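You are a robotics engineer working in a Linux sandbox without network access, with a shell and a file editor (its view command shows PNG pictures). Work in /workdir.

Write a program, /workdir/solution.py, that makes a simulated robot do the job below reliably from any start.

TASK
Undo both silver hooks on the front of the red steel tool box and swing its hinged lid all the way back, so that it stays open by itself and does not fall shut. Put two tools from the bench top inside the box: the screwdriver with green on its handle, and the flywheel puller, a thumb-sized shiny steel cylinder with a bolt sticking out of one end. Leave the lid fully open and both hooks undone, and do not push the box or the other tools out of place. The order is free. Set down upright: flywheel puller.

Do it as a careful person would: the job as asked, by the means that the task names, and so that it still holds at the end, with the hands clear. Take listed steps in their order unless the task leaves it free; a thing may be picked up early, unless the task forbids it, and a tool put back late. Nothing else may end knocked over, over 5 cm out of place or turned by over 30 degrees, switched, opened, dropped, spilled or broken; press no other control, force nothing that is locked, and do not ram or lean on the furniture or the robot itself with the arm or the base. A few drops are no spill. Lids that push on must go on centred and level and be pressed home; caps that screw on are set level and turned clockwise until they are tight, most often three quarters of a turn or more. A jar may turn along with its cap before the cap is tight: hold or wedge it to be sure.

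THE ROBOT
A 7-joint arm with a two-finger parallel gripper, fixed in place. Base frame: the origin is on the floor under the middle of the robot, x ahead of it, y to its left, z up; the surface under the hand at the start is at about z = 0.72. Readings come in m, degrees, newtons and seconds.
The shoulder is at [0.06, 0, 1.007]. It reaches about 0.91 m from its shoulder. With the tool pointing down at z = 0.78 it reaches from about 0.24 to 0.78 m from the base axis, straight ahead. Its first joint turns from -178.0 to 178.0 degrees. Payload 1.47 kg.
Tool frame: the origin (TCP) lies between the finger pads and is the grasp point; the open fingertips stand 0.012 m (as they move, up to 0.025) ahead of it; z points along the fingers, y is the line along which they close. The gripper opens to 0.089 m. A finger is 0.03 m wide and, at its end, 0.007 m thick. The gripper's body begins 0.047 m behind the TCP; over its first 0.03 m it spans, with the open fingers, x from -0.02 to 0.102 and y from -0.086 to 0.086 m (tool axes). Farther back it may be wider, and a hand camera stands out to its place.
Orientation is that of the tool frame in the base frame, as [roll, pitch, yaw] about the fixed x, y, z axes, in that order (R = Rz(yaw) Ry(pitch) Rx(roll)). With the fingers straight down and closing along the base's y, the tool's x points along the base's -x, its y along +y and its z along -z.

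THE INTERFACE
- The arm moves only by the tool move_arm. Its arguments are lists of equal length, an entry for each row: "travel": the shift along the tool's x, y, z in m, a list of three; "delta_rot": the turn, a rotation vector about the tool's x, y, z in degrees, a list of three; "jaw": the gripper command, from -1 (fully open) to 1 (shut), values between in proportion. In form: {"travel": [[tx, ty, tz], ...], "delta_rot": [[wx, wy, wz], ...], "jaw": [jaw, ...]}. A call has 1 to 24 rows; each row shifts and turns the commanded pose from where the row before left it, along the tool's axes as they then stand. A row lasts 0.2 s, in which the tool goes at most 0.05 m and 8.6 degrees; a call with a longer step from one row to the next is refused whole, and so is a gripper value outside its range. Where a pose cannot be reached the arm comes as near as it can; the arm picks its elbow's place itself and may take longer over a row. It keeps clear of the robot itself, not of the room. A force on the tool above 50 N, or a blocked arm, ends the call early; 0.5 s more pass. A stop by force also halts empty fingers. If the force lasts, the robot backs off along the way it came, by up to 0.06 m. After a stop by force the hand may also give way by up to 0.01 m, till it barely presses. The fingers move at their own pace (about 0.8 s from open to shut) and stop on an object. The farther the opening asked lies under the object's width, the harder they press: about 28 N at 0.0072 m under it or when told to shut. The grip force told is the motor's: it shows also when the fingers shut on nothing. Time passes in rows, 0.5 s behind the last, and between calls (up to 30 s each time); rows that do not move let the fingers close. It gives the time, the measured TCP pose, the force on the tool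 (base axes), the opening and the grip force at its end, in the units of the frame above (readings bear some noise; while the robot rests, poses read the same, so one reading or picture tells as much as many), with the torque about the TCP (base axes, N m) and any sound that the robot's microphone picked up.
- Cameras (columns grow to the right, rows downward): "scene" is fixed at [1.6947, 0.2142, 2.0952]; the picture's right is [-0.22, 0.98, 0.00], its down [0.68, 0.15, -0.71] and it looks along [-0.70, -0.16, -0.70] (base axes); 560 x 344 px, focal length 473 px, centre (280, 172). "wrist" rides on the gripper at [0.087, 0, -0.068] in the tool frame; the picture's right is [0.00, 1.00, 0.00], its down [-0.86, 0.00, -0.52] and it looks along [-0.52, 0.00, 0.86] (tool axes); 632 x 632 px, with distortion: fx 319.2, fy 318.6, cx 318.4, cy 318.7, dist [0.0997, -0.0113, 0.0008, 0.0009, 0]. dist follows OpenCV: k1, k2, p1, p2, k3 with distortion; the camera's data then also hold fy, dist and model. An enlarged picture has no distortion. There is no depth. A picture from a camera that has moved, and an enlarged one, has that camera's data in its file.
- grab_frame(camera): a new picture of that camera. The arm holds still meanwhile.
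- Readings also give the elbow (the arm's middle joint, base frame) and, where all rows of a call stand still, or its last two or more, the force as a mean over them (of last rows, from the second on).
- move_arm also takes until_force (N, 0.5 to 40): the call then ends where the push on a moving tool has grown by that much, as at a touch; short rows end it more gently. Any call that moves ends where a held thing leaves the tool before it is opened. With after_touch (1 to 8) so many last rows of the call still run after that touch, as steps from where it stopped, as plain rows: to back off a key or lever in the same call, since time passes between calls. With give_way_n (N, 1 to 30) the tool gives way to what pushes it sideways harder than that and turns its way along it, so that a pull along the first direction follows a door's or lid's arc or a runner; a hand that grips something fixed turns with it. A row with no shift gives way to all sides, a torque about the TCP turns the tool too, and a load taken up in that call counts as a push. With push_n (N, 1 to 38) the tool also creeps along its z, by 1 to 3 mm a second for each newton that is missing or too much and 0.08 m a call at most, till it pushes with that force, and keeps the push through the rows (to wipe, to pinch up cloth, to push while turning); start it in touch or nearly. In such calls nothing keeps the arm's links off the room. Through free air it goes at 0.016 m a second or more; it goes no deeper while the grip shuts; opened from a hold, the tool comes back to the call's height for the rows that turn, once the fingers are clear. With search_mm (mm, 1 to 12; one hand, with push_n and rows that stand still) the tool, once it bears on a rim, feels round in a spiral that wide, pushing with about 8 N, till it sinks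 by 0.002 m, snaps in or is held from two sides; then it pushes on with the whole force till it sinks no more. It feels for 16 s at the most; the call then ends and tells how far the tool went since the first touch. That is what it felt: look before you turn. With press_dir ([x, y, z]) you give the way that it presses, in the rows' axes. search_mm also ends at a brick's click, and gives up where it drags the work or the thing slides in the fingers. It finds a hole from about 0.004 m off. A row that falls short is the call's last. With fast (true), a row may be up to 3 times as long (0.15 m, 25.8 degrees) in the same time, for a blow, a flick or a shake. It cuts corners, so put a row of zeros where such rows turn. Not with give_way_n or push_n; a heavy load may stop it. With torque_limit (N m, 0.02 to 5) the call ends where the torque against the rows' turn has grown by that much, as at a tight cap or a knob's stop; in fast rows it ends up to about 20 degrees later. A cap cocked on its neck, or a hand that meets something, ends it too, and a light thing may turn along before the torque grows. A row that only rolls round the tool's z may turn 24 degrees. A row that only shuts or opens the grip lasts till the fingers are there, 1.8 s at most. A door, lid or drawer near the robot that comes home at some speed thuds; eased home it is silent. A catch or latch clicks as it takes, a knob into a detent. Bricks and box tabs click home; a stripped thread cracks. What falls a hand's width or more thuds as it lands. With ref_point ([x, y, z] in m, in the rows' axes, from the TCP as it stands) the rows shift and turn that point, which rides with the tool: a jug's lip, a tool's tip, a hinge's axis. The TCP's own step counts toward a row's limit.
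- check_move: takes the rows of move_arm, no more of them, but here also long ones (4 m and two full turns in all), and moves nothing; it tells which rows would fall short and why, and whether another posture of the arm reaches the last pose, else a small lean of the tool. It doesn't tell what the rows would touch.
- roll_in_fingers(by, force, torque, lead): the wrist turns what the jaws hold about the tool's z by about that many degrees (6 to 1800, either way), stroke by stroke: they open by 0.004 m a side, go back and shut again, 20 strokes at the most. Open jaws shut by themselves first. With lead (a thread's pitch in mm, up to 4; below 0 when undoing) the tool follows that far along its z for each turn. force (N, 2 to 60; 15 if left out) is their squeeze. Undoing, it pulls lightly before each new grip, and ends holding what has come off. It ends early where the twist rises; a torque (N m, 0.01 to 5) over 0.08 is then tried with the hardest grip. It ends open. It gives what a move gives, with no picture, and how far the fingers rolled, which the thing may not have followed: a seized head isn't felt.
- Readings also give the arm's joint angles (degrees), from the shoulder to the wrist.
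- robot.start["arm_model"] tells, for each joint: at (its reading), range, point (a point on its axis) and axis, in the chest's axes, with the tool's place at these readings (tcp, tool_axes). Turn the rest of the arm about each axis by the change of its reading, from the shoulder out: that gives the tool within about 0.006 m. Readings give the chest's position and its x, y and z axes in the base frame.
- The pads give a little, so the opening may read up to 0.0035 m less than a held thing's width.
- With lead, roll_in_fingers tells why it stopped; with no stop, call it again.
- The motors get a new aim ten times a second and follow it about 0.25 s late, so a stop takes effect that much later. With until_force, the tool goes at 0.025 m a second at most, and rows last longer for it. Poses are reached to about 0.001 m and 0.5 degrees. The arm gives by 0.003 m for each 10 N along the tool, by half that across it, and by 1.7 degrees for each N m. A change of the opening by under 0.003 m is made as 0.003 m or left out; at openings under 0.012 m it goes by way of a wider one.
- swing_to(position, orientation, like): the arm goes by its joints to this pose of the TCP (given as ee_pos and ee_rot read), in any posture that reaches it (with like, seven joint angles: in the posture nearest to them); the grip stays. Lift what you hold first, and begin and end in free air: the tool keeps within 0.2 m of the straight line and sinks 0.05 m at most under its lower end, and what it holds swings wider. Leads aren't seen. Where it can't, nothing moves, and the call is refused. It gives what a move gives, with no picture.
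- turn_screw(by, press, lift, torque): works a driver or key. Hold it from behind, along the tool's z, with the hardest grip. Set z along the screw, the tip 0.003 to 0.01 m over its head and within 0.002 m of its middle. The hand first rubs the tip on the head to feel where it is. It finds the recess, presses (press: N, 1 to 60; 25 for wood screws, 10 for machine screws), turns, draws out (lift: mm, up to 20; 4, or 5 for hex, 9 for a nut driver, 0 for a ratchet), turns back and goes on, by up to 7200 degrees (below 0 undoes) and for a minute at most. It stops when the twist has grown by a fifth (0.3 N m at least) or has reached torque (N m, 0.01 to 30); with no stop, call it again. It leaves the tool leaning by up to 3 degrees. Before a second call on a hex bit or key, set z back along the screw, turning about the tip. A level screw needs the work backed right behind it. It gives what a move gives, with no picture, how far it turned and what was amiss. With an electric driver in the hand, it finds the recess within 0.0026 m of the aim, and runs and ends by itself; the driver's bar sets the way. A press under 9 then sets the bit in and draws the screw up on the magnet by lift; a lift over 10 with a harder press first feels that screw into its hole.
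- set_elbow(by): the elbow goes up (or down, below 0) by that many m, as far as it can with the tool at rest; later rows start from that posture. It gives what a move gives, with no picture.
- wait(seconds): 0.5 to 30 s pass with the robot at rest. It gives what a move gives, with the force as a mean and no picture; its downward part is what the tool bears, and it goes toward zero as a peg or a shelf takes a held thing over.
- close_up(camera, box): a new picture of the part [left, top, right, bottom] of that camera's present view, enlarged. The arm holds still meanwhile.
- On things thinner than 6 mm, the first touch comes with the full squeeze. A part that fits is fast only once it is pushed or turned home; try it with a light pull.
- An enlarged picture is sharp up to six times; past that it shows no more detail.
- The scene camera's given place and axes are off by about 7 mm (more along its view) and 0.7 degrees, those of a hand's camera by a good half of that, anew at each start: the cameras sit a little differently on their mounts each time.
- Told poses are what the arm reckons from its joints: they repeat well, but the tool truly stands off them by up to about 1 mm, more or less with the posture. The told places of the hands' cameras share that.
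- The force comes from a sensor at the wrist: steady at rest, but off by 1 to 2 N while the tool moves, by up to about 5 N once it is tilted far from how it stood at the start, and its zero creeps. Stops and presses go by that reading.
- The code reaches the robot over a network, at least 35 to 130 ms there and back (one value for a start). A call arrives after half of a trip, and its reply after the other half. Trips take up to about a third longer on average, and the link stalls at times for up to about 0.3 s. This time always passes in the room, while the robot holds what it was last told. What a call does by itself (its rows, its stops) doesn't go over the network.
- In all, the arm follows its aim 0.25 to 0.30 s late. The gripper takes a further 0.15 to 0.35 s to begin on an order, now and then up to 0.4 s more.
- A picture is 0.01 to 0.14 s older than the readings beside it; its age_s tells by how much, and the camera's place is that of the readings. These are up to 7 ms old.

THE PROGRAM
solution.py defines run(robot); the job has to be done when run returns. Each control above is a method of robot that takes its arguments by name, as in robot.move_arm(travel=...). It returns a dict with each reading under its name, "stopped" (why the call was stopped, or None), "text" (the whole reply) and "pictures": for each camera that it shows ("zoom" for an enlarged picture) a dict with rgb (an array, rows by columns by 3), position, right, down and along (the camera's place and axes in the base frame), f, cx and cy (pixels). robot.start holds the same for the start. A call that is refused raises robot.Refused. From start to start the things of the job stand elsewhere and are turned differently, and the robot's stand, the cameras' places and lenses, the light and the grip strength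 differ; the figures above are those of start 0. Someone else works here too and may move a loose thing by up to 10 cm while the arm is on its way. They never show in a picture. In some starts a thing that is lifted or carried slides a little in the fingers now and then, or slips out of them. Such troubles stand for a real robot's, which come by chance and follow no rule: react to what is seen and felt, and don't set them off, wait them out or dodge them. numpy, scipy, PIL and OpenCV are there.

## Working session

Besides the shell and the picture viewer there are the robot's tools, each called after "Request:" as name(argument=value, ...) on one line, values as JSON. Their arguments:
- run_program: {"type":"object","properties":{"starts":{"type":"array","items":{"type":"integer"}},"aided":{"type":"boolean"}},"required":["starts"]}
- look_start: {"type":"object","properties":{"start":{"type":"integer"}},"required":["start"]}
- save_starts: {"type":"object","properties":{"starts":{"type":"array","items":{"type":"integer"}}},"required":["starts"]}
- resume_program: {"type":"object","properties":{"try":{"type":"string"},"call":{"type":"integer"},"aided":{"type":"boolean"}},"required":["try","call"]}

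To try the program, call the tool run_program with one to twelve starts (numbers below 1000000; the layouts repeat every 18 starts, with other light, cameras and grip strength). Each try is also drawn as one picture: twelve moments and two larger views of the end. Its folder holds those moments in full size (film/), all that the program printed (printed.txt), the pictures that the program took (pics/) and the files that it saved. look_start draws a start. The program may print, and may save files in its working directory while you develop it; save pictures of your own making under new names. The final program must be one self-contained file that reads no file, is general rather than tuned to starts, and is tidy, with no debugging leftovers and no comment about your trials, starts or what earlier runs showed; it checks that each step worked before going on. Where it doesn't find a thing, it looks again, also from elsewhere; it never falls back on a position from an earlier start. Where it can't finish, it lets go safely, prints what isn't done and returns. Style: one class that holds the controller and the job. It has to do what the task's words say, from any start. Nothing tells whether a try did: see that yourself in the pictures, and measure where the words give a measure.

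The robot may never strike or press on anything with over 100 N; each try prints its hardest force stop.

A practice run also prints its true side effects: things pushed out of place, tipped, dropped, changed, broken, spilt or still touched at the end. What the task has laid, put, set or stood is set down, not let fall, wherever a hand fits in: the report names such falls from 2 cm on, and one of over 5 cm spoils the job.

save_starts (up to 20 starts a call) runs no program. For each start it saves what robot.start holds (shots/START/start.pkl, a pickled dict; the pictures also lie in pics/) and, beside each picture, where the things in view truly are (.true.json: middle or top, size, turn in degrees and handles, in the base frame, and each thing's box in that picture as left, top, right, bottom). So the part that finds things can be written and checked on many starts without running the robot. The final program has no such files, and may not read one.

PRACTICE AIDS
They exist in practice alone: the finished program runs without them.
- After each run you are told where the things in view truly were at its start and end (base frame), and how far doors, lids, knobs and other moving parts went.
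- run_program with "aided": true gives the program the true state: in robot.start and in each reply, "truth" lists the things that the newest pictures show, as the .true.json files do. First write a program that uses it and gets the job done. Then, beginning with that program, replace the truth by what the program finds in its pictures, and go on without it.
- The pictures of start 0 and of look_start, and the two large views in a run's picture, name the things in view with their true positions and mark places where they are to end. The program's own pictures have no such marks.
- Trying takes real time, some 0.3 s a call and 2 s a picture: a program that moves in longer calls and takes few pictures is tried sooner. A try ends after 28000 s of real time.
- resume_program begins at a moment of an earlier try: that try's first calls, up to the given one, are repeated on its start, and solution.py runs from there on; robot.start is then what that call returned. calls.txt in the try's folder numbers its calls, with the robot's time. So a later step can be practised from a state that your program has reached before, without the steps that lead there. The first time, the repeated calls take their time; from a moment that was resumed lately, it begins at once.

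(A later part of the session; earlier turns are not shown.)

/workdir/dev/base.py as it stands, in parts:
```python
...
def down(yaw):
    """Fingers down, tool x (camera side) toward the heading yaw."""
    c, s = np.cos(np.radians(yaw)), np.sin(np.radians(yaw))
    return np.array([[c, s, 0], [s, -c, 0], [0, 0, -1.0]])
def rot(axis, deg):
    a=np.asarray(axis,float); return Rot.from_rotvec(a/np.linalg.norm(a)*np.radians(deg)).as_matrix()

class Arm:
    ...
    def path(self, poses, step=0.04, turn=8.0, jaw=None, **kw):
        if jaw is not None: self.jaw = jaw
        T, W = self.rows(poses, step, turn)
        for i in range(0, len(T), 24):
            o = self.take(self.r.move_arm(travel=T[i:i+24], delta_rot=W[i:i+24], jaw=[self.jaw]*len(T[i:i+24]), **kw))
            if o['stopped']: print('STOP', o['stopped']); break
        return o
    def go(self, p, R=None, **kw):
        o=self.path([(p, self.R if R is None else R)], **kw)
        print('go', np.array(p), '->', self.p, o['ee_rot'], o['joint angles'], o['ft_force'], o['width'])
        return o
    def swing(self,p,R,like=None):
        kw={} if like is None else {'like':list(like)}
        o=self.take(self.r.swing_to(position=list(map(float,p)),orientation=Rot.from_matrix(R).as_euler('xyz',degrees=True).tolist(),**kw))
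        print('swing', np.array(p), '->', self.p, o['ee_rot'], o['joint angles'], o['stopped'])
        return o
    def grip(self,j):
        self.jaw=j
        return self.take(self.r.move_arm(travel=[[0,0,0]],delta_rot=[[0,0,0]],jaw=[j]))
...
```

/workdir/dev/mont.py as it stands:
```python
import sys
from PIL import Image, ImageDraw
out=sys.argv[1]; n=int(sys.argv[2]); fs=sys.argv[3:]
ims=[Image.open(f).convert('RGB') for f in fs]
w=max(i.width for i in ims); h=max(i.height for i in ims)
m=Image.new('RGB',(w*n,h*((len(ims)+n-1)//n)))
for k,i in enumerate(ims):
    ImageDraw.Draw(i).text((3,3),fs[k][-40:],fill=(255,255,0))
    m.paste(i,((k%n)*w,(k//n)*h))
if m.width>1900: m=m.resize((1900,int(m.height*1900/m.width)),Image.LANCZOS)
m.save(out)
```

View /workdir/pics/a.png

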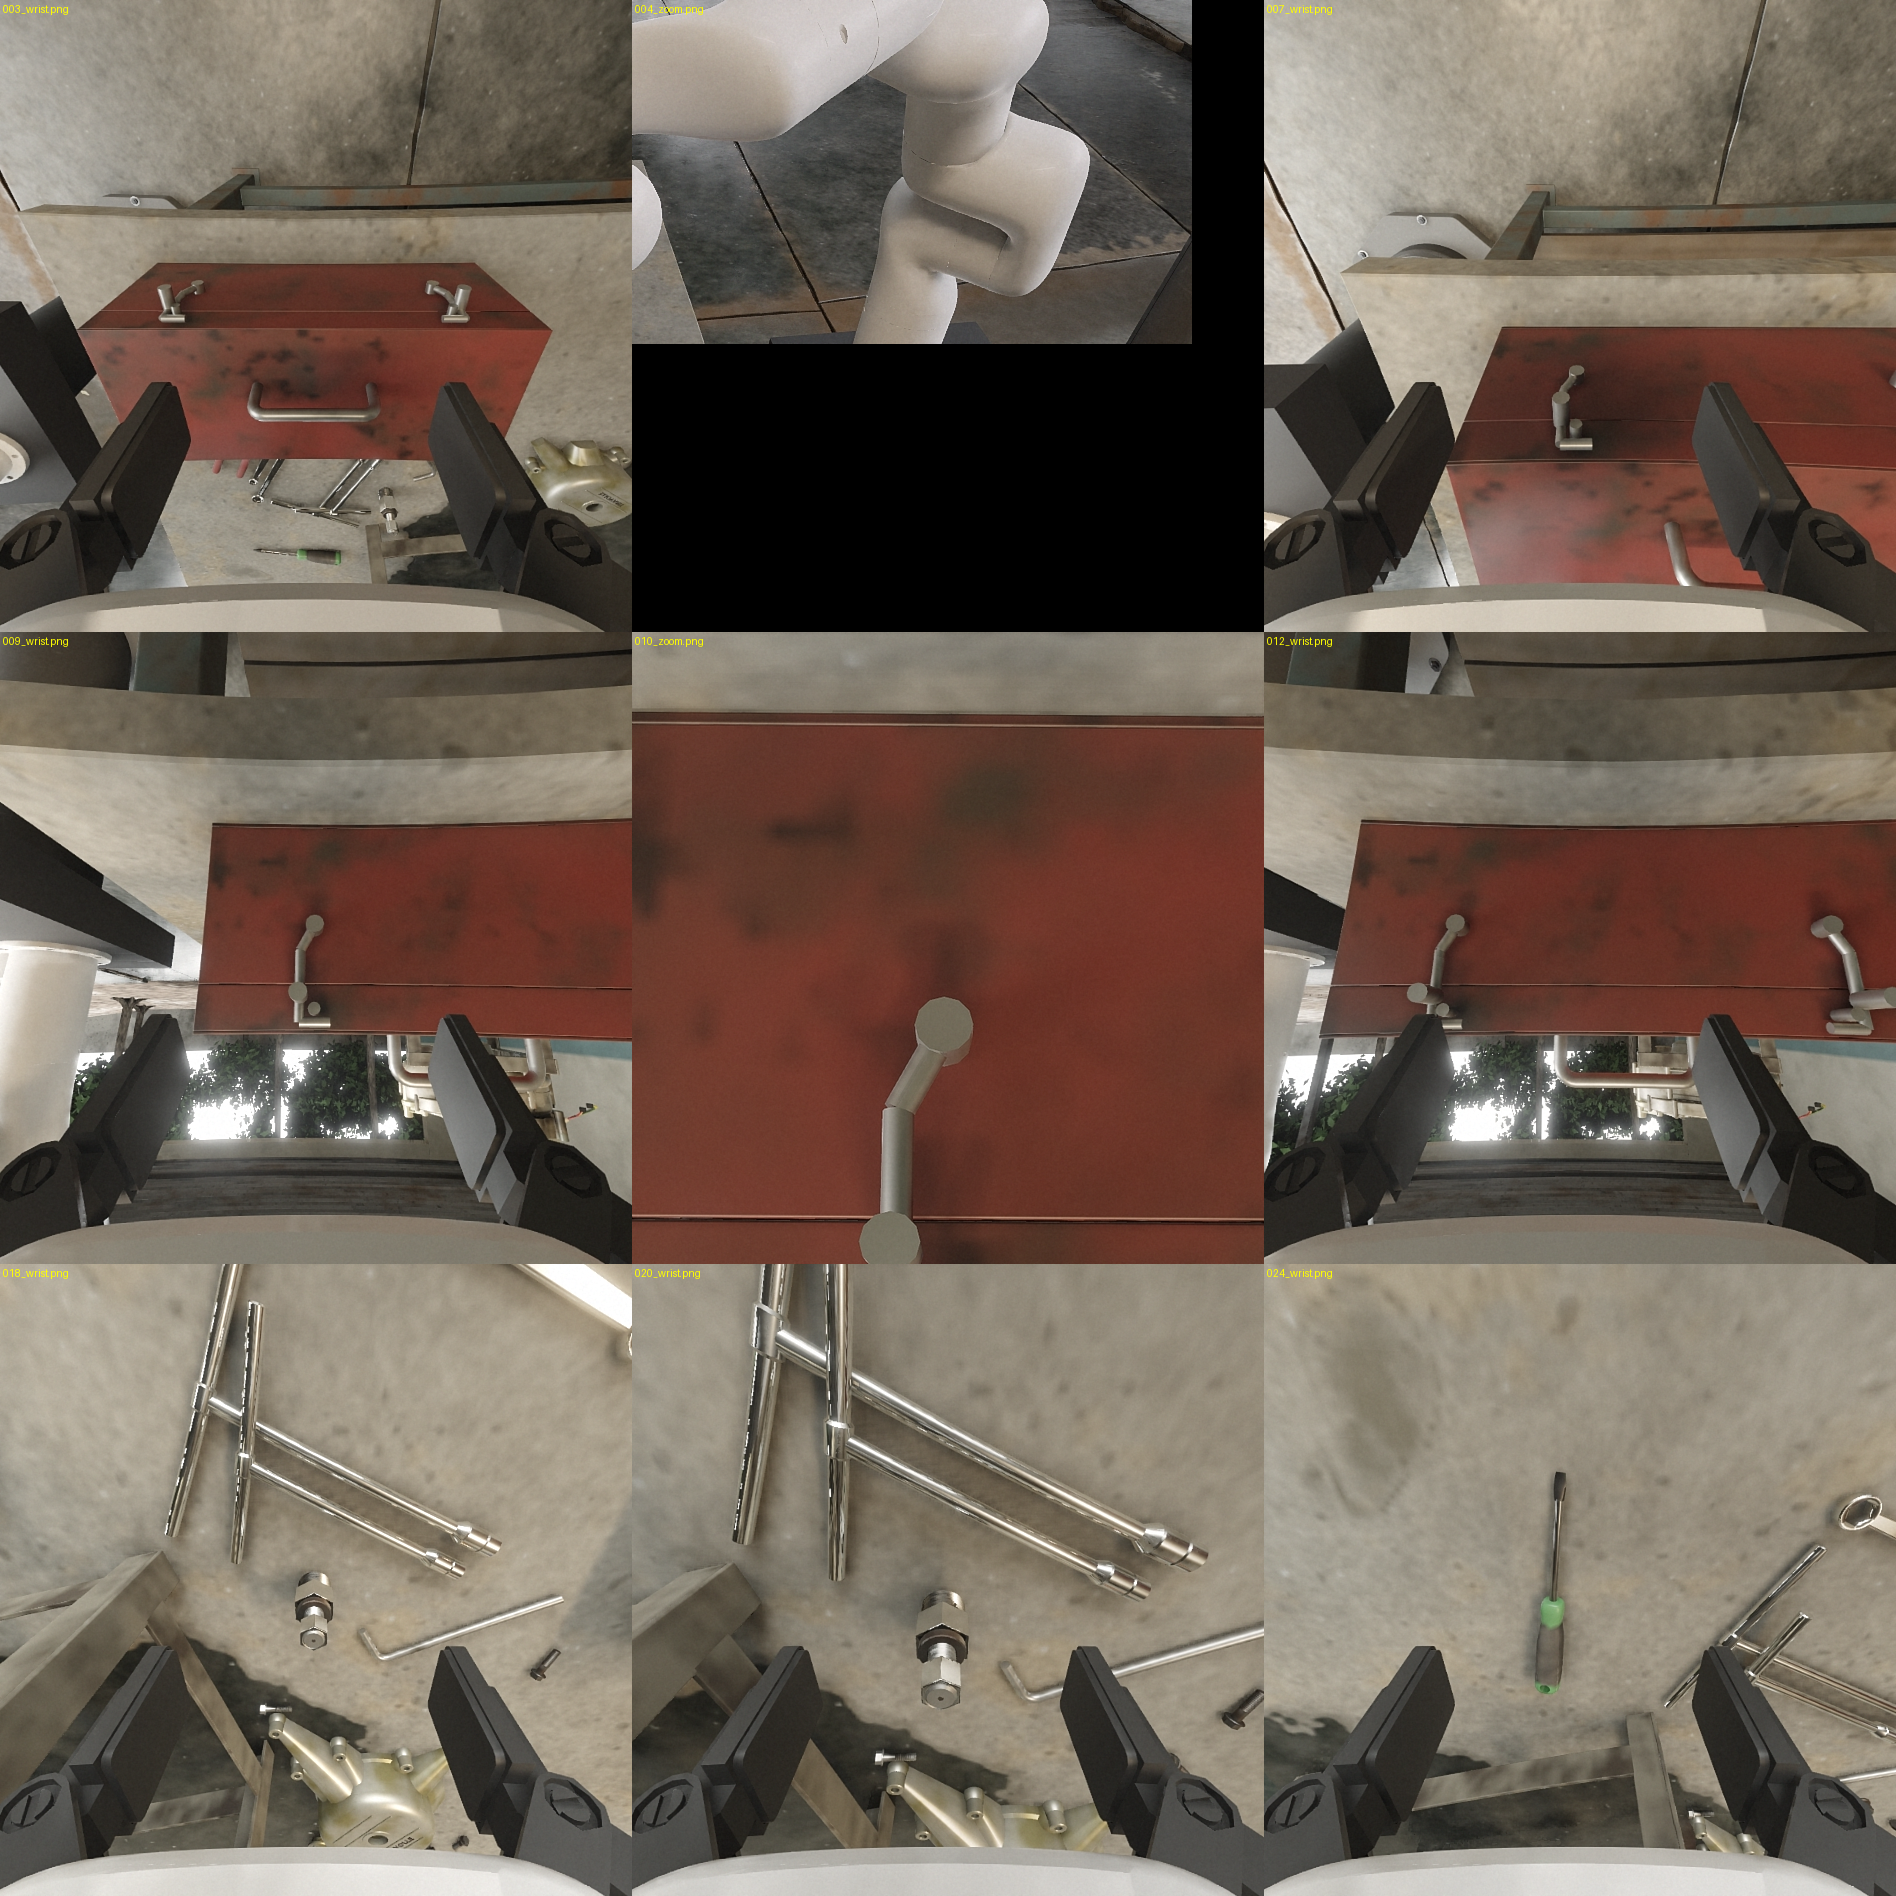

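```bash
cd /workdir; cat > dev/kin.py <<'E'
import numpy as np, pickle
from scipy.spatial.transform import Rotation as Rot
class Kin:
    def __init__(s, start):
        m=start['arm_model']; s.at=np.array(m['at']); s.rng=np.array(m['range']); s.pt=np.array(m['point'])+np.array(start['chest position'])
        s.ax=np.array(m['axis']); s.ax/=np.linalg.norm(s.ax,axis=1)[:,None]; s.tcp=np.array(m['tcp'])+np.array(start['chest position']); s.R0=np.array(m['tool_axes']).T
    def fk(s,q):
        R=np.eye(3); t=np.zeros(3); P=[];A=[]
        for i in range(7):
            P.append(R@s.pt[i]+t); A.append(R@s.ax[i])
            Ri=Rot.from_rotvec(s.ax[i]*np.radians(q[i]-s.at[i])).as_matrix()
            t=t+R@(s.pt[i]-Ri@s.pt[i]); R=R@Ri
        return R@s.tcp+t, R@s.R0, np.array(P), np.array(A)
    def ik(s,p,R,q=None,n=200):
        p=np.array(p,float)
        if q is None:
            b=np.degrees(np.arctan2(p[1],p[0])); h=np.degrees(np.arctan2(R[1,0],R[0,0]))
            q=[b,20,0,90,0,70,(b-h+180)%360-180]
        q=np.array(q,float)
        for k in range(n):
            x,S,P,A=s.fk(q)
            e=np.r_[p-x,0.3*Rot.from_matrix(R@S.T).as_rotvec()]
            J=np.r_[np.cross(A,x-P).T,0.3*A.T]
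            Jp=J.T@np.linalg.inv(J@J.T+1e-4*np.eye(6))
            z=np.zeros(7); z[2]=-0.2*np.radians(q[2])*(k<n-30)
            dq=Jp@e+(np.eye(7)-Jp@J)@z
            q=np.clip(q+np.degrees(dq)*min(1,0.2/max(abs(dq).max(),1e-9)),s.rng[:,0],s.rng[:,1])
        return q,np.linalg.norm(e)
if __name__=='__main__':
    exec(open('dev/base.py').read())
    k=Kin(pickle.load(open('shots/4/start.pkl','rb')))
    print(k.fk([44.1, 25.3, -12.5, 78.4, 5.3, 77.3, -58.3])[:3])
    print(k.fk([0,0,0,0,0,0,0]))
    for p in ([0.7,0.32,0.80],[0.75,0.22,0.80],[0.75,0.32,0.80],[0.41,0.22,0.8],[0.41,0.32,0.8]):
        for t in (0,20,45):
            q,e=k.ik(p,rot([0,1,0],-t)@down(90)); print(p,t,q.round(),round(e,4))
    for t in (0,20,40,60,80,100):
        a=np.radians(31+t); p=[0.55,0.027+0.12*np.cos(a),0.829+0.12*np.sin(a)]
        q,e=k.ik(p,rot([1,0,0],t*0.7)@down(0)); print(np.round(p,3),t,q.round(),round(e,4),k.fk(q)[2][[3,5]].round(3).tolist())
E
python3 dev/kin.py
cat > dev/e2.py <<'E'
def proj(pic,p):
    d=np.array(p)-pic['position']; z=d@pic['along']
    return np.array([pic['cx']+pic['f']*(d@pic['right'])/z, pic['cy']+pic['f']*(d@pic['down'])/z])
def run(robot):
    a=Arm(robot)
    sc=robot.start['pictures']['scene']
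    def zoom(p,h=60):
        u,v=proj(sc,p); b=[int(u-h*1.6),int(v-h),int(u+h*1.6),int(v+h)]
        try: robot.close_up(camera='scene',box=b)
        except Exception as e: print(e)
    o=a.swing([0.45,0.0,1.1],down(0),[0,0,0,90,0,90,0]); print(o['text'])
    o=robot.grab_frame(camera='wrist')
    for t in o['truth']: print(t)
    # gripper seen square on by the scene camera
    P=np.array([0.45,0.25,1.0]); v=P+[0,0,0.08]-sc['position']; v/=np.linalg.norm(v)
    print(v)
    a.go(P,down(0)); zoom(P+[0,0,0.1],90)
    a.go(P,down(90)); zoom(P+[0,0,0.1],90)
    for j in (0,0.4,1):
        a.grip(j); print(j,a.o['width']); zoom(P+[0,0,0.1],90); robot.grab_frame(camera='wrist')
    a.go([0.33,-0.3,1.0],down(-40))
    a.go([0.33,-0.3,0.78],down(-40))
    for j in (1,0.7,0.45,0.3,0,-0.3,-0.6,-1):
        a.grip(j)
        o=a.path([([0.33,-0.3,0.72],down(-40))],step=0.003,until_force=3)
        print(j,o['width'],a.p,o['ft_force'],o['stopped'])
        a.go([0.33,-0.3,0.76],down(-40))
    a.go([0.45,-0.3,1.1],down(180-360+40))
    o=robot.grab_frame(camera='wrist')
    for t in o['truth']: print(t)
E
cat dev/base.py dev/e2.py > solution.py
```

```text
(array([0.5502, 0.3394, 1.0002]), array([[ 0.0026,  1.    , -0.005 ],
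       [ 1.    , -0.0026, -0.006 ],
       [-0.006 , -0.0049, -1.    ]]), array([[0.0601, 0.0001, 1.0071],
       [0.0601, 0.0001, 1.0071],
       [0.15  , 0.0872, 1.272 ],
       [0.1912, 0.1114, 1.2501],
       [0.4867, 0.3012, 1.2475],
       [0.4867, 0.3012, 1.2475],
       [0.551 , 0.3403, 1.15  ]]))
(array([-0.0409,  0.0001,  1.8894]), array([[-1.    ,  0.0001,  0.0001],
       [-0.0001, -1.    , -0.    ],
       [ 0.0001, -0.    ,  1.    ]]), array([[ 0.0601,  0.0001,  1.0071],
       [ 0.0601,  0.0001,  1.0071],
       [ 0.0601,  0.0001,  1.3001],
       [ 0.1126,  0.0001,  1.3001],
       [ 0.0352,  0.0001,  1.6426],
       [ 0.0352,  0.0001,  1.6426],
       [-0.0408,  0.    ,  1.7396]]), array([[ 0.    ,  0.    ,  1.    ],
       [ 0.0001,  1.    ,  0.    ],
       [-0.    ,  0.    ,  1.    ],
       [ 0.    ,  1.    , -0.    ],
       [ 0.    , -0.    ,  1.    ],
       [-0.0001,  1.    , -0.    ],
       [ 0.0001, -0.    ,  1.    ]]))
[0.7, 0.32, 0.8] 0 [ 27.  66.   0.  41.  -0.  72. -63.] 0.0
[0.7, 0.32, 0.8] 20 [ 28.  48.  -0.  80. -16.  35. -49.] 0.0
[0.7, 0.32, 0.8] 45 [ 27.  45.  -0.  91. -83.  19.  13.] 0.0
[0.75, 0.22, 0.8] 0 [ 18.  76.   0.  23.  -0.  81. -72.] 0.0004
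[0.75, 0.22, 0.8] 20 [ 19.  49.  -0.  79. -12.  33. -63.] 0.0
[0.75, 0.22, 0.8] 45 [ 45.  51. -29. 100.  11.  -7. -67.] 0.0
[0.75, 0.32, 0.8] 0 [ 25.  76.   0.  24.  -0.  77. -65.] 0.0308
[0.75, 0.32, 0.8] 20 [ 27.  59.  -0.  61. -13.  43. -55.] 0.0
[0.75, 0.32, 0.8] 45 [ 25.  52.  -0.  80. -72.  19.  -0.] 0.0
[0.41, 0.22, 0.8] 0 [ 32.   7.   0. 140.   0.  33. -58.] 0.0
[0.41, 0.22, 0.8] 20 [ 30.   3.  -0. 151. -48.  13. -14.] 0.0
[0.41, 0.22, 0.8] 45 [  39.    3.    0.  152. -114.   29.   57.] 0.0
[0.41, 0.32, 0.8] 0 [ 42.  16.   0. 127.  -0.  37. -48.] 0.0
[0.41, 0.32, 0.8] 20 [ 44.  12.  -0. 137. -41.  21.  -8.] 0.0
[0.41, 0.32, 0.8] 45 [ 51.  13.  -0. 139. -96.  34.  49.] 0.0
[0.55  0.13  0.891] 0 [ 15.  12.   0. 115.  -0.  53.  15.] 0.0 [[0.168, 0.029, 1.283], [0.476, 0.11, 1.138]]
[0.55  0.103 0.922] 20 [  6.   7.   0. 117.  17.  55.  -3.] 0.0 [[0.149, 0.01, 1.291], [0.474, 0.047, 1.163]]
[0.55  0.066 0.942] 40 [ -4.   7.   0. 115.  32.  63. -20.] 0.0 [[0.149, -0.006, 1.291], [0.478, -0.027, 1.172]]
[0.55  0.025 0.949] 60 [-14.  12.   0. 112.  42.  74. -33.] 0.0 [[0.168, -0.028, 1.283], [0.486, -0.11, 1.16]]
[ 0.55  -0.016  0.941] 80 [-24.  21.   0. 106.  49.  86. -42.] 0.0 [[0.2, -0.062, 1.263], [0.494, -0.192, 1.122]]
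[ 0.55  -0.052  0.92 ] 100 [-31.  33.   0.  98.  54.  98. -49.] 0.0 [[0.235, -0.105, 1.224], [0.5, -0.264, 1.058]]
```

Request:
run_program(starts=[3], aided=true)

```text
start 3: the program ran to its end; ended at 59 s after 43 calls; force stops 0; side effects: tool box lid was not taken as far as it goes; picture: runs/004_start3/film.png
truly, at the start (base frame, m): left tool box hook middle [0.667, 0.25, 0.833], turned to 0.0 degrees (shut 0.0, open 90.0); right tool box hook middle [0.433, 0.25, 0.833], turned to 0.0 degrees (shut 0.0, open 90.0); tool box lid middle [0.55, 0.162, 0.856], turned to -0.0 degrees (shut 0.0, open 100.0); flywheel puller middle [0.675, -0.205, 0.74], turned 180.0 degrees; flat screwdriver middle [0.401, -0.534, 0.731], turned -108.0 degrees
truly, at the end (base frame, m): left tool box hook middle [0.667, 0.25, 0.833], turned to 0.0 degrees (shut 0.0, open 90.0); right tool box hook middle [0.433, 0.25, 0.833], turned to 0.0 degrees (shut 0.0, open 90.0); tool box lid middle [0.55, 0.162, 0.856], turned to -0.0 degrees (shut 0.0, open 100.0); flywheel puller middle [0.675, -0.205, 0.74], turned 180.0 degrees; flat screwdriver middle [0.401, -0.534, 0.731], turned -108.0 degrees; chain sprocket middle [0.767, -0.46, 1.05], turned 180.0 degrees; oil plug bolt middle [0.809, -0.356, 1.036], turned 180.0 degrees; puller bolt middle [0.675, -0.205, 0.779], turned to 0.0 degrees (shut 0.0, open 1440.0); long t-spanner middle [0.592, -0.175, 0.727], turned 155.0 degrees; short t-spanner middle [0.614, -0.182, 0.73], turned 153.0 degrees; breather hose tip middle [0.766, -0.566, 1.065], turned to -0.0 degrees (shut -70.0, open 70.0); long ring spanner middle [0.482, -0.127, 0.724], turned 66.0 degrees; puller spindle middle [0.675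, -0.205, 0.756], slid to 0.0 (shut 0.0, open 0.006); small ring spanner middle [0.467, -0.099, 0.724], turned 67.0 degrees; pliers middle [0.432, -0.067, 0.728], turned 70.0 degrees
truly, parts that move: left tool box hook turns from 0 (shut) to 90 (open) degrees: 0 at the start, 0 to 0 on the way, 0 at the end; right tool box hook turns from 0 (shut) to 90 (open) degrees: 0 at the start, 0 to 0 on the way, 0 at the end; tool box lid turns from 0 (shut) to 100 (open) degrees: -0 at the start, -0 to -0 on the way, -0 at the end; puller bolt turns from 0 (shut) to 1440 (open) degrees: 0 at the start, 0 to 0 on the way, 0 at the end; puller spindle slides from 0 (shut) to 6 (open) mm: 0 at the start, 0 to 0 on the way, 0 at the end; breather hose tip turns from -70 (shut) to 70 (open) degrees: -0 at the start, -0 to -0 on the way, -0 at the end
 0.0, 0.1] 0.0889
{'name': 'left tool box hook', 'centre': [0.667, 0.25, 0.833], 'moves': 'turns', 'axis': [0.0, 1.0, 0.0], 'pivot': [0.66, 0.246, 0.794], 'now': 0.0, 'shut_open': [0.0, 90.0]}
{'name': 'right tool box hook', 'centre': [0.433, 0.25, 0.833], 'moves': 'turns', 'axis': [0.0, -1.0, 0.0], 'pivot': [0.44, 0.246, 0.794], 'now': 0.0, 'shut_open': [0.0, 90.0]}
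{'name': 'tool box lid', 'centre': [0.55, 0.162, 0.856], 'handles': [[0.55, 0.18, 0.891]], 'moves': 'turns', 'axis': [1.0, 0.0, 0.0], 'pivot': [0.55, 0.077, 0.829], 'now': -0.0, 'shut_open': [0.0, 100.0]}
{'name': 'flywheel puller', 'centre': [0.675, -0.205, 0.74], 'size': [0.031, 0.027, 0.041], 'yaw': 180.0, 'tilt': 0, 'foot_top_z': [0.72, 0.761]}
{'name': 'flat screwdriver', 'centre': [0.401, -0.534, 0.731], 'size': [0.184, 0.024, 0.022], 'yaw': -108.0, 'tilt': 0, 'foot_top_z': [0.72, 0.742], 'handles': [[0.416, -0.485, 0.73]]}
{'name': 'chain sprocket', 'centre': [0.767, -0.46, 1.05], 'size': [0.061, 0.058, 0.008], 'yaw': 180.0, 'tilt': 0, 'foot_top_z': [1.046, 1.054]}
{'name': 'oil plug bolt', 'centre': [0.809, -0.356, 1.036], 'size': [0.02, 0.02, 0.022], 'yaw': 180.0, 'tilt': 0, 'foot_top_z': [1.025, 1.047]}
{'name': 'puller bolt', 'centre': [0.675, -0.205, 0.779], 'handles': [[0.675, -0.205, 0.78]], 'moves': 'turns', 'axis': [0.0, 0.0, -1.0], 'pivot': [0.675, -0.205, 0.778], 'now': 0.0, 'shut_open': [0.0, 1440.0]}
{'name': 'long t-spanner', 'centre': [0.592, -0.175, 0.727], 'size': [0.183, 0.214, 0.018], 'yaw': 155.0, 'tilt': 1, 'foot_top_z': [0.716, 0.738]}
{'name': 'short t-spanner', 'centre': [0.614, -0.182, 0.73], 'size': [0.144, 0.192, 0.015], 'yaw': 153.0, 'tilt': 6, 'foot_top_z': [0.713, 0.747]}
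{'name': 'breather hose tip', 'centre': [0.766, -0.566, 1.065], 'moves': 'turns', 'axis': [-0.52, 0.86, 0.0], 'pivot': [0.789, -0.551, 1.058], 'now': -0.0, 'shut_open': [-70.0, 70.0]}
{'name': 'long ring spanner', 'centre': [0.482, -0.127, 0.724], 'size': [0.224, 0.026, 0.008], 'yaw': 66.0, 'tilt': 0, 'foot_top_z': [0.72, 0.728]}
{'name': 'puller spindle', 'centre': [0.675, -0.205, 0.756], 'moves': 'slides', 'axis': [0.0, 0.0, -1.0], 'now': 0.0, 'shut_open': [0.0, 0.006]}
{'name': 'small ring spanner', 'centre': [0.467, -0.099, 0.724], 'size': [0.167, 0.018, 0.008], 'yaw': 67.0, 'tilt': 0, 'foot_top_z': [0.72, 0.728]}
{'name': 'pliers', 'centre': [0.432, -0.067, 0.728], 'size': [0.173, 0.04, 0.016], 'yaw': 70.0, 'tilt': 1, 'foot_top_z': [0.718, 0.737], 'handles': [[0.411, -0.102, 0.727]]}
```

```bash
cd /workdir/runs/004_start3; grep -v "^{" printed.txt; cd pics; ls *.png; python3 /workdir/dev/mont.py /workdir/pics/a.png 3 *zoom.png;  python3 /workdir/dev/mont.py /workdir/pics/b.png 3 *wrist.png
```

```text
swing [0.45 0.   1.1 ] -> [0.4498 0.0003 1.0998] [-180.0, 0.1, 0.1] [2.1, -16.8, -1.7, 112.3, -0.5, 84.6, 0.4] None
time: 3.1
ee_pos: [0.4498, 0.0003, 1.0998]
ee_rot: [-180.0, 0.1, 0.1]
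ft_force: [0.1, -0.1, 0.0]
wrist_torque: [0.03, 0.02, 0.0]
width: 0.0889
grasp_force: 0.0
joint angles: [2.1, -16.8, -1.7, 112.3, -0.5, 84.6, 0.4]
elbow: [0.026, -0.0031, 1.3031]
chest position: [-0.0001, 0.0002, 1.007]
chest axes: [[1.0, 0.0, 0.0], [0.0, 1.0, 0.0], [0.0, 0.0, 1.0]]
[ 0.0044 -0.661  -0.7504]
go [0.45 0.25 1.  ] -> [0.4507 0.2484 1.    ] [-179.9, 0.0, -0.1] [13.9, -2.6, 18.1, 114.3, 1.0, 68.1, 31.8] [-0.1, -0.2, -0.1] 0.0889
go [0.45 0.25 1.  ] -> [0.4501 0.2513 1.    ] [-179.9, 0.0, 89.9] [15.9, -2.3, 16.5, 113.9, 0.8, 68.3, -57.8] [-0.1, -0.1, -0.1] 0.0889
0 0.0439
0.4 0.0259
1 0.0
go [ 0.33 -0.3   1.  ] -> [ 0.3325 -0.2995  1.0022] [179.7, -0.4, -39.7] [-30.6, -14.5, -15.4, 125.8, -4.4, 67.9, -4.3] [0.0, -0.1, 0.0] 0.0
go [ 0.33 -0.3   0.78] -> [ 0.3299 -0.2996  0.7798] [-179.9, 0.3, -40.2] [-30.4, 8.8, -17.1, 142.6, 5.4, 29.4, -11.8] [-0.2, -0.1, 0.0] 0.0
STOP stopped in row 14: the force on the tool changed by as much as was asked; the commanded pose now lies on the row's line, as far along as the tool got
1 0.0 [ 0.3303 -0.2997  0.7446] [0.0, 0.0, 0.2] stopped in row 14: the force on the tool changed by as much as was asked; the commanded pose now lies on the row's line, as far along as the tool got
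go [ 0.33 -0.3   0.76] -> [ 0.3293 -0.3003  0.7592] [-179.9, 0.2, -39.7] [-31.1, 12.4, -16.0, 142.7, 8.1, 25.8, -14.4] [0.1, 0.0, -0.4] 0.0
STOP stopped in row 7: the force on the tool changed by as much as was asked; the commanded pose now lies on the row's line, as far along as the tool got
0.7 0.013 [ 0.3298 -0.3005  0.7454] [0.1, 0.0, -0.1] stopped in row 7: the force on the tool changed by as much as was asked; the commanded pose now lies on the row's line, as far along as the tool got
go [ 0.33 -0.3   0.76] -> [ 0.3294 -0.2993  0.76  ] [179.7, -0.2, -40.2] [-30.4, 12.1, -16.5, 143.3, 7.5, 25.1, -13.2] [0.1, 0.0, -0.1] 0.013
STOP stopped in row 7: the force on the tool changed by as much as was asked; the commanded pose now lies on the row's line, as far along as the tool got
0.45 0.0241 [ 0.3306 -0.3006  0.7455] [0.1, -0.1, 0.4] stopped in row 7: the force on the tool changed by as much as was asked; the commanded pose now lies on the row's line, as far along as the tool got
go [ 0.33 -0.3   0.76] -> [ 0.3294 -0.299   0.7596] [180.0, -0.1, -40.2] [-30.6, 12.2, -16.4, 143.1, 7.9, 25.3, -13.6] [0.0, -0.2, -0.1] 0.0241
STOP stopped in row 7: the force on the tool changed by as much as was asked; the commanded pose now lies on the row's line, as far along as the tool got
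0.3 0.031 [ 0.3293 -0.2999  0.7451] [0.3, -0.3, 0.2] stopped in row 7: the force on the tool changed by as much as was asked; the commanded pose now lies on the row's line, as far along as the tool got
go [ 0.33 -0.3   0.76] -> [ 0.3303 -0.2994  0.76  ] [180.0, -0.1, -39.7] [-30.6, 12.2, -16.3, 143.0, 7.9, 25.4, -14.0] [0.1, -0.1, 0.0] 0.031
STOP stopped in row 7: the force on the tool changed by as much as was asked; the commanded pose now lies on the row's line, as far along as the tool got
0 0.0446 [ 0.3303 -0.2999  0.7439] [0.0, -0.2, 0.1] stopped in row 7: the force on the tool changed by as much as was asked; the commanded pose now lies on the row's line, as far along as the tool got
go [ 0.33 -0.3   0.76] -> [ 0.3301 -0.2995  0.7595] [180.0, 0.4, -40.2] [-30.4, 12.5, -16.5, 142.5, 8.0, 26.1, -13.7] [0.3, -0.4, 0.1] 0.0446
STOP stopped in row 8: the force on the tool changed by as much as was asked; the commanded pose now lies on the row's line, as far along as the tool got
-0.3 0.058 [ 0.3299 -0.2998  0.7419] [-0.1, 0.3, 0.6] stopped in row 8: the force on the tool changed by as much as was asked; the commanded pose now lies on the row's line, as far along as the tool got
go [ 0.33 -0.3   0.76] -> [ 0.3298 -0.2997  0.7593] [179.9, -0.3, -40.2] [-30.3, 12.2, -16.6, 143.2, 8.2, 24.9, -13.9] [0.0, 0.1, 0.3] 0.058
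STOP stopped in row 10: the force on the tool changed by as much as was asked; the commanded pose now lies on the row's line, as far along as the tool got
-0.6 0.0709 [ 0.3305 -0.3     0.7388] [0.0, 0.0, 0.5] stopped in row 10: the force on the tool changed by as much as was asked; the commanded pose now lies on the row's line, as far along as the tool got
go [ 0.33 -0.3   0.76] -> [ 0.329  -0.2995  0.7588] [-179.9, 0.5, -39.7] [-30.4, 12.6, -16.7, 142.6, 8.2, 26.1, -14.4] [0.0, 0.4, -0.5] 0.0709
STOP stopped in row 11: the force on the tool changed by as much as was asked; the commanded pose now lies on the row's line, as far along as the tool got
-1 0.0889 [ 0.3301 -0.2997  0.7325] [0.1, 0.2, 1.1] stopped in row 11: the force on the tool changed by as much as was asked; the commanded pose now lies on the row's line, as far along as the tool got
go [ 0.33 -0.3   0.76] -> [ 0.3291 -0.3001  0.7596] [179.8, 0.1, -40.1] [-29.9, 12.4, -17.1, 142.8, 8.0, 25.6, -13.8] [0.3, 0.0, -0.3] 0.0889
go [ 0.45 -0.3   1.1 ] -> [ 0.4492 -0.3     1.1004] [-179.9, 0.1, -139.8] [-21.6, 3.1, -16.7, 91.6, 0.9, 85.4, 101.5] [0.2, 0.0, 0.1] 0.0889
000_scene.png
000_wrist.png
002_wrist.png
005_zoom.png
007_zoom.png
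010_zoom.png
011_wrist.png
013_zoom.png
014_wrist.png
016_zoom.png
017_wrist.png
052_wrist.png
```

View /workdir/pics/a.png

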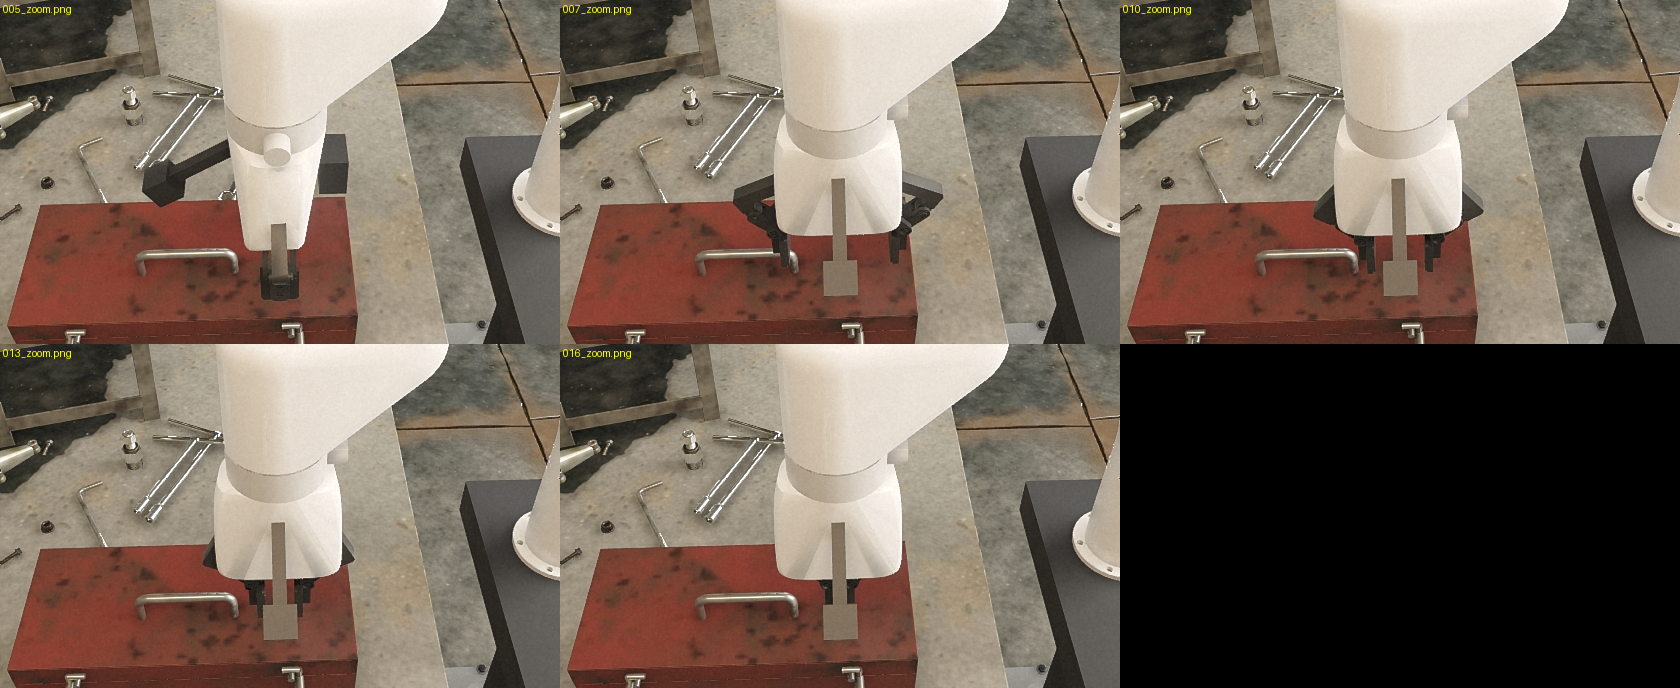

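View /workdir/pics/b.png

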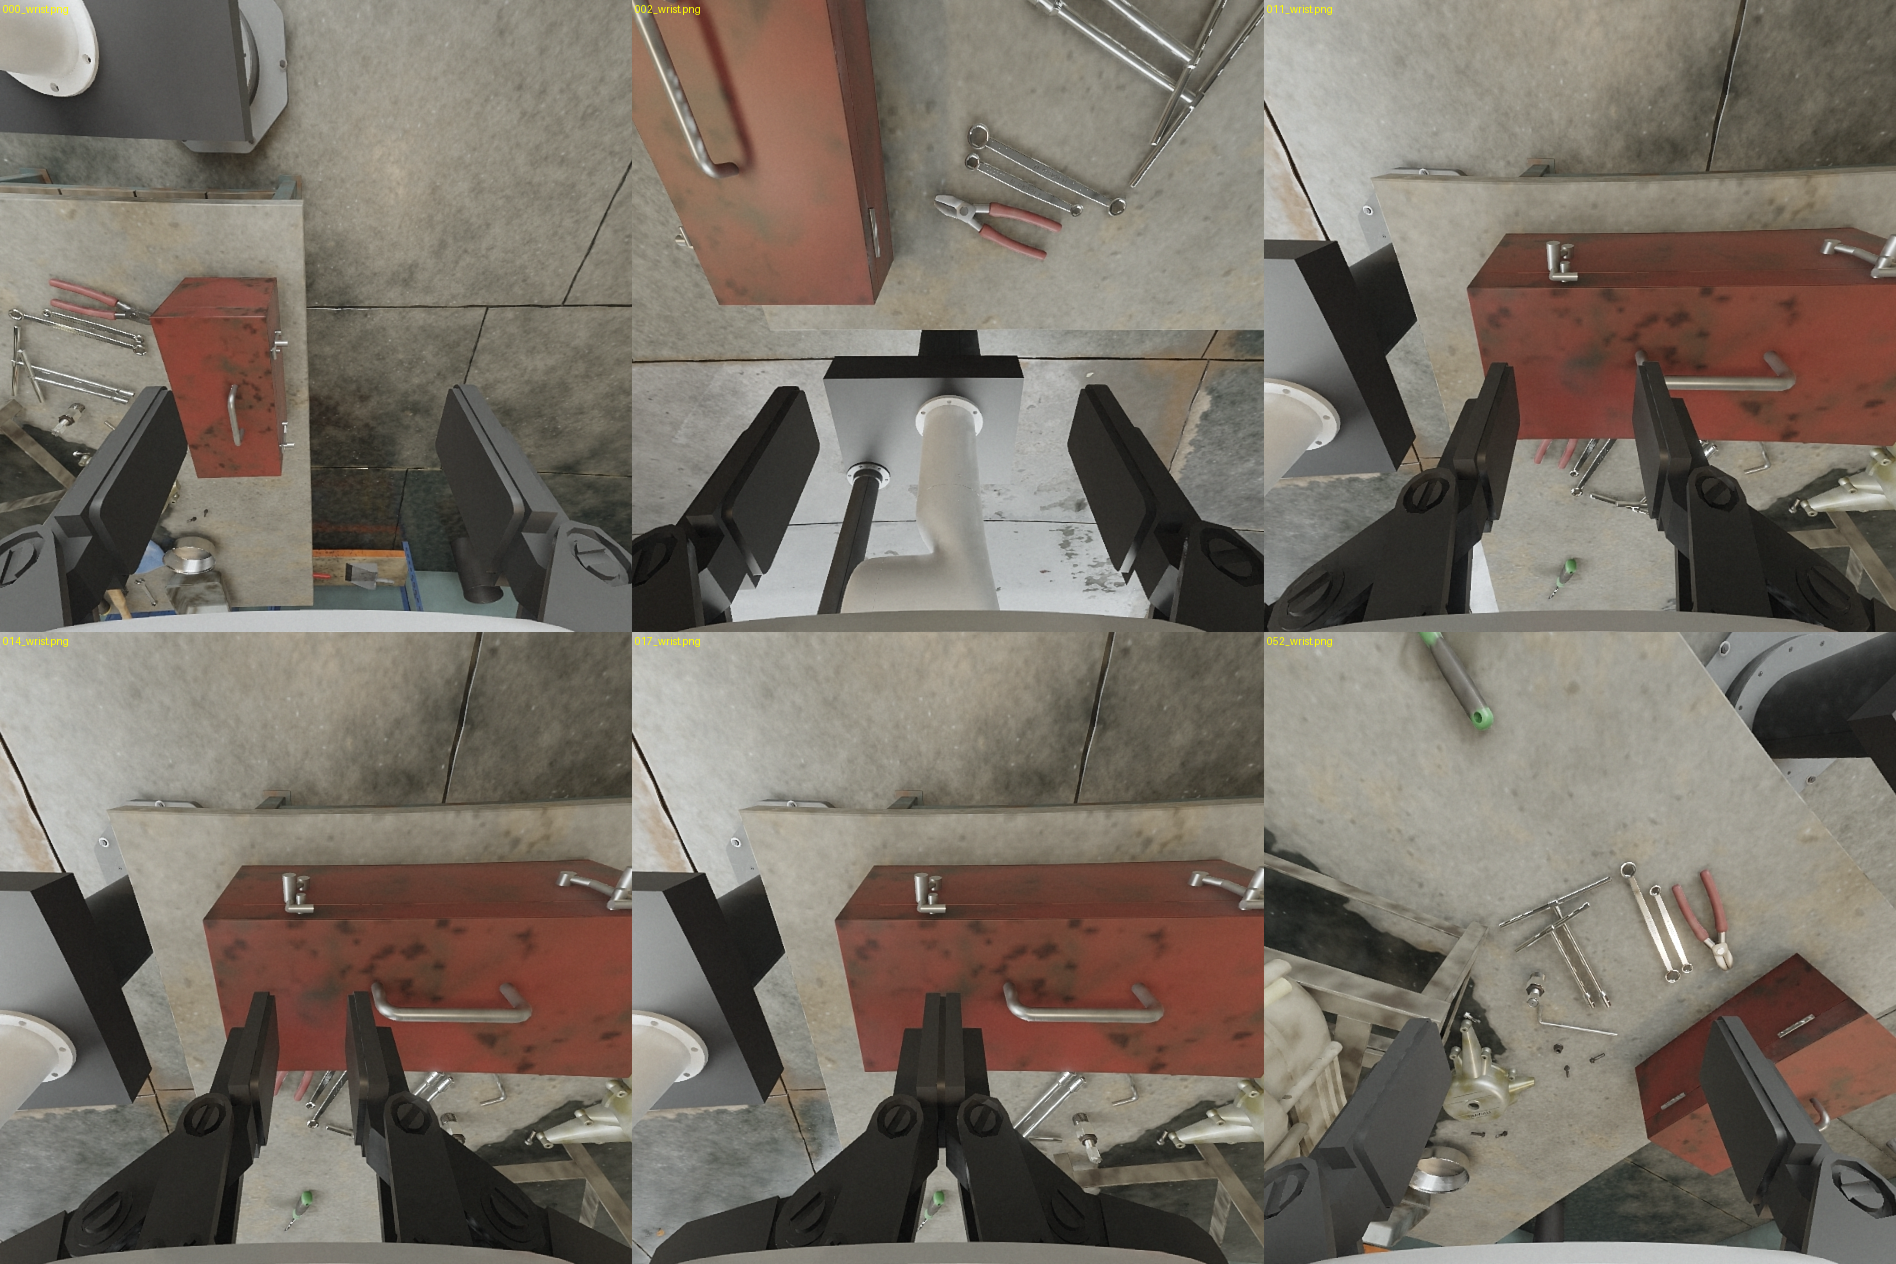

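```bash
cd /workdir; cat > dev/vis0.py <<'E'
import numpy as np, cv2, json
from PIL import Image
from scipy.spatial.transform import Rotation as Rot
from scipy.optimize import least_squares
from scipy.ndimage import map_coordinates, gaussian_filter1d
np.set_printoptions(precision=4, suppress=True, linewidth=150)
def load(f):
    d=json.load(open(f[:-4]+'.json')); d={k:(np.array(v) if isinstance(v,list) else v) for k,v in d.items()}
    d['rgb']=np.array(Image.open(f).convert('RGB')); return d
class View:
    def __init__(s,pic):
        s.rgb=pic['rgb']; s.p0=np.array(pic['position']); s.R0=Rot.from_matrix(np.c_[pic['right'],pic['down'],pic['along']]).as_matrix()
        s.K=np.array([[pic['f'],0,pic['cx']],[0,pic.get('fy',pic['f']),pic['cy']],[0,0,1.]]); s.dist=np.array(pic.get('dist',np.zeros(5)),float)
        f=cv2.GaussianBlur(s.rgb.astype(np.float32),(0,0),0.7)
        s.red=(f[...,0]-f[...,1])/(f.sum(2)+30)
    def pose(s,m): return s.p0+s.R0@m[:3], s.R0@Rot.from_rotvec(m[3:6]).as_matrix()
    def proj(s,P,m):
        p,R=s.pose(m); c=(np.asarray(P)-p)@R; x=c[...,0]/c[...,2]; y=c[...,1]/c[...,2]; r=np.minimum(x*x+y*y,3); k1,k2,p1,p2,_=s.dist
        g=1+k1*r+k2*r*r
        return np.stack([s.K[0,0]*(x*g+2*p1*x*y+p2*(r+2*x*x))+s.K[0,2], s.K[1,1]*(y*g+p1*(r+2*y*y)+2*p2*x*y)+s.K[1,2]],-1)
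    def ray(s,uv,m):
        p,R=s.pose(m); n=cv2.undistortPoints(np.array(uv,float).reshape(-1,1,2),s.K,s.dist).reshape(-1,2)
        d=np.c_[n,np.ones(len(n))]@R.T; return p,d/np.linalg.norm(d,axis=1)[:,None]
def tri(obs,m):
    A=np.zeros((3,3));b=np.zeros(3)
    for v,uv in obs:
        p,d=v.ray([uv],m); M=np.eye(3)-np.outer(d[0],d[0]); A+=M; b+=M@p
    X=np.linalg.solve(A,b); return X,[np.round(v.proj(X,m)-uv,1).tolist() for v,uv in obs]
def place(U,b):
    return (U*b[4:7])@Rot.from_euler('z',b[3]).as_matrix().T+b[:3]
def outline(v,b,m):
    p,_=v.pose(m); c=(p-b[:3])@Rot.from_euler('z',b[3]).as_matrix()/b[4:7]
    lo=np.array([-1,-1,0.]);hi=np.ones(3); out=[];T=[]
    for a in range(3):
        i,j=[k for k in range(3) if k!=a]
        for si in (0,1):
            for sj in (0,1):
                vi=c[i]>hi[i] if si else c[i]<lo[i]; vj=c[j]>hi[j] if sj else c[j]<lo[j]
                if vi!=vj:
                    n=[50,24,18][a]; U=np.zeros((n,3)); U[:,a]=lo[a]+(hi[a]-lo[a])*np.linspace(.04,.96,n); U[:,i]=(lo,hi)[si][i]; U[:,j]=(lo,hi)[sj][j]
                    out.append(U); T.append(np.tile(np.eye(3)[a]*1e-3,(n,1)))
    return np.vstack(out),np.vstack(T)
def edges(v,b,m,reach):
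    U,T=outline(v,b,m); uv=v.proj(place(U,b),m); t=v.proj(place(U+T,b),m)-uv; n=np.c_[t[:,1],-t[:,0]]; n/=np.linalg.norm(n,axis=1)[:,None]
    n*=np.sign(((v.proj(place(U*[.98,.98,.98]+[0,0,.01],b),m)-uv)*-n).sum(1))[:,None]
    s=np.arange(-reach,reach+.1,.5); G=uv[:,None]+n[:,None]*s[None,:,None]
    ok=(G>2).all((1,2))&(G<629).all((1,2))&((uv[:,1]<345)|((abs(uv[:,0]-316)<95)&(uv[:,1]<530)))
    pr=map_coordinates(v.red,[G[...,1],G[...,0]],order=1); g=-gaussian_filter1d(pr,1.5,axis=1,order=1)
    k=g[:,1:-1].argmax(1)+1; r=np.arange(len(k)); a,c,d=g[r,k-1],g[r,k],g[r,k+1]
    off=s[k]+.5*np.clip(.5*(a-d)/np.minimum(a-2*c+d,-1e-9),-1,1); ok&=c>0.008
    return U[ok],(uv+n*off[:,None])[ok],n[ok]
def fit(views,b,free,m=None,show=None):
    m=np.zeros(6) if m is None else m; b=np.array(b,float)
    for reach in (16,8,4,3):
        E=[edges(v,b,m,reach) for v in views]
        def res(x):
            bb=b.copy(); bb[free]=x[6:]
            return np.concatenate([((v.proj(place(U,bb),x[:6])-q)*n).sum(1) for v,(U,q,n) in zip(views,E)]+[x[:3]/.004,x[3:6]/.007])
        r=least_squares(res,np.r_[m,b[free]],loss='soft_l1',f_scale=.5,x_scale=.01); m=r.x[:6]; b[free]=r.x[6:]
    print('n',len(r.fun),'med',np.median(abs(r.fun)).round(2),'mount mm',m[:3]*1e3,'deg',np.degrees(m[3:]),'box',b)
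    return b,m
E
cat > dev/t1.py <<'E'
import sys; sys.path.insert(0,'dev')
from vis0 import *
V={k:View(load(f'runs/003_start4/pics/{k:03d}_wrist.png')) for k in (0,3,7,9,12)}
b0=[.55,.21,.72,0,.18,.08,.13]
b,m=fit(list(V.values()),b0,[0,1,2,3,4,5,6])
b,m=fit(list(V.values()),b0,[0,1,3,6])
for k in (7,9,12):
    im=Image.fromarray(V[k].rgb)
    c={7:(250,340,370,460),9:(250,275,370,415),12:(110,275,230,415)}[k]
    im.crop(c).resize((600,(c[3]-c[1])*5),Image.BICUBIC).save(f'pics/c{k}.png')
E
python3 dev/t1.py; python3 dev/mont.py pics/a.png 3 pics/c7.png pics/c9.png pics/c12.png
```

```text
n 436 med 0.2 mount mm [ 0.4295  0.6168 -4.5156] deg [0.1119 0.308  0.1995] box [ 0.5476  0.2104  0.7221 -0.0024  0.1791  0.0794  0.1384]
n 435 med 0.22 mount mm [-0.4647 -1.9174 -5.3743] deg [-0.0193  0.4916  0.1211] box [ 0.5482  0.2108  0.72   -0.0001  0.18    0.08    0.1388]
```

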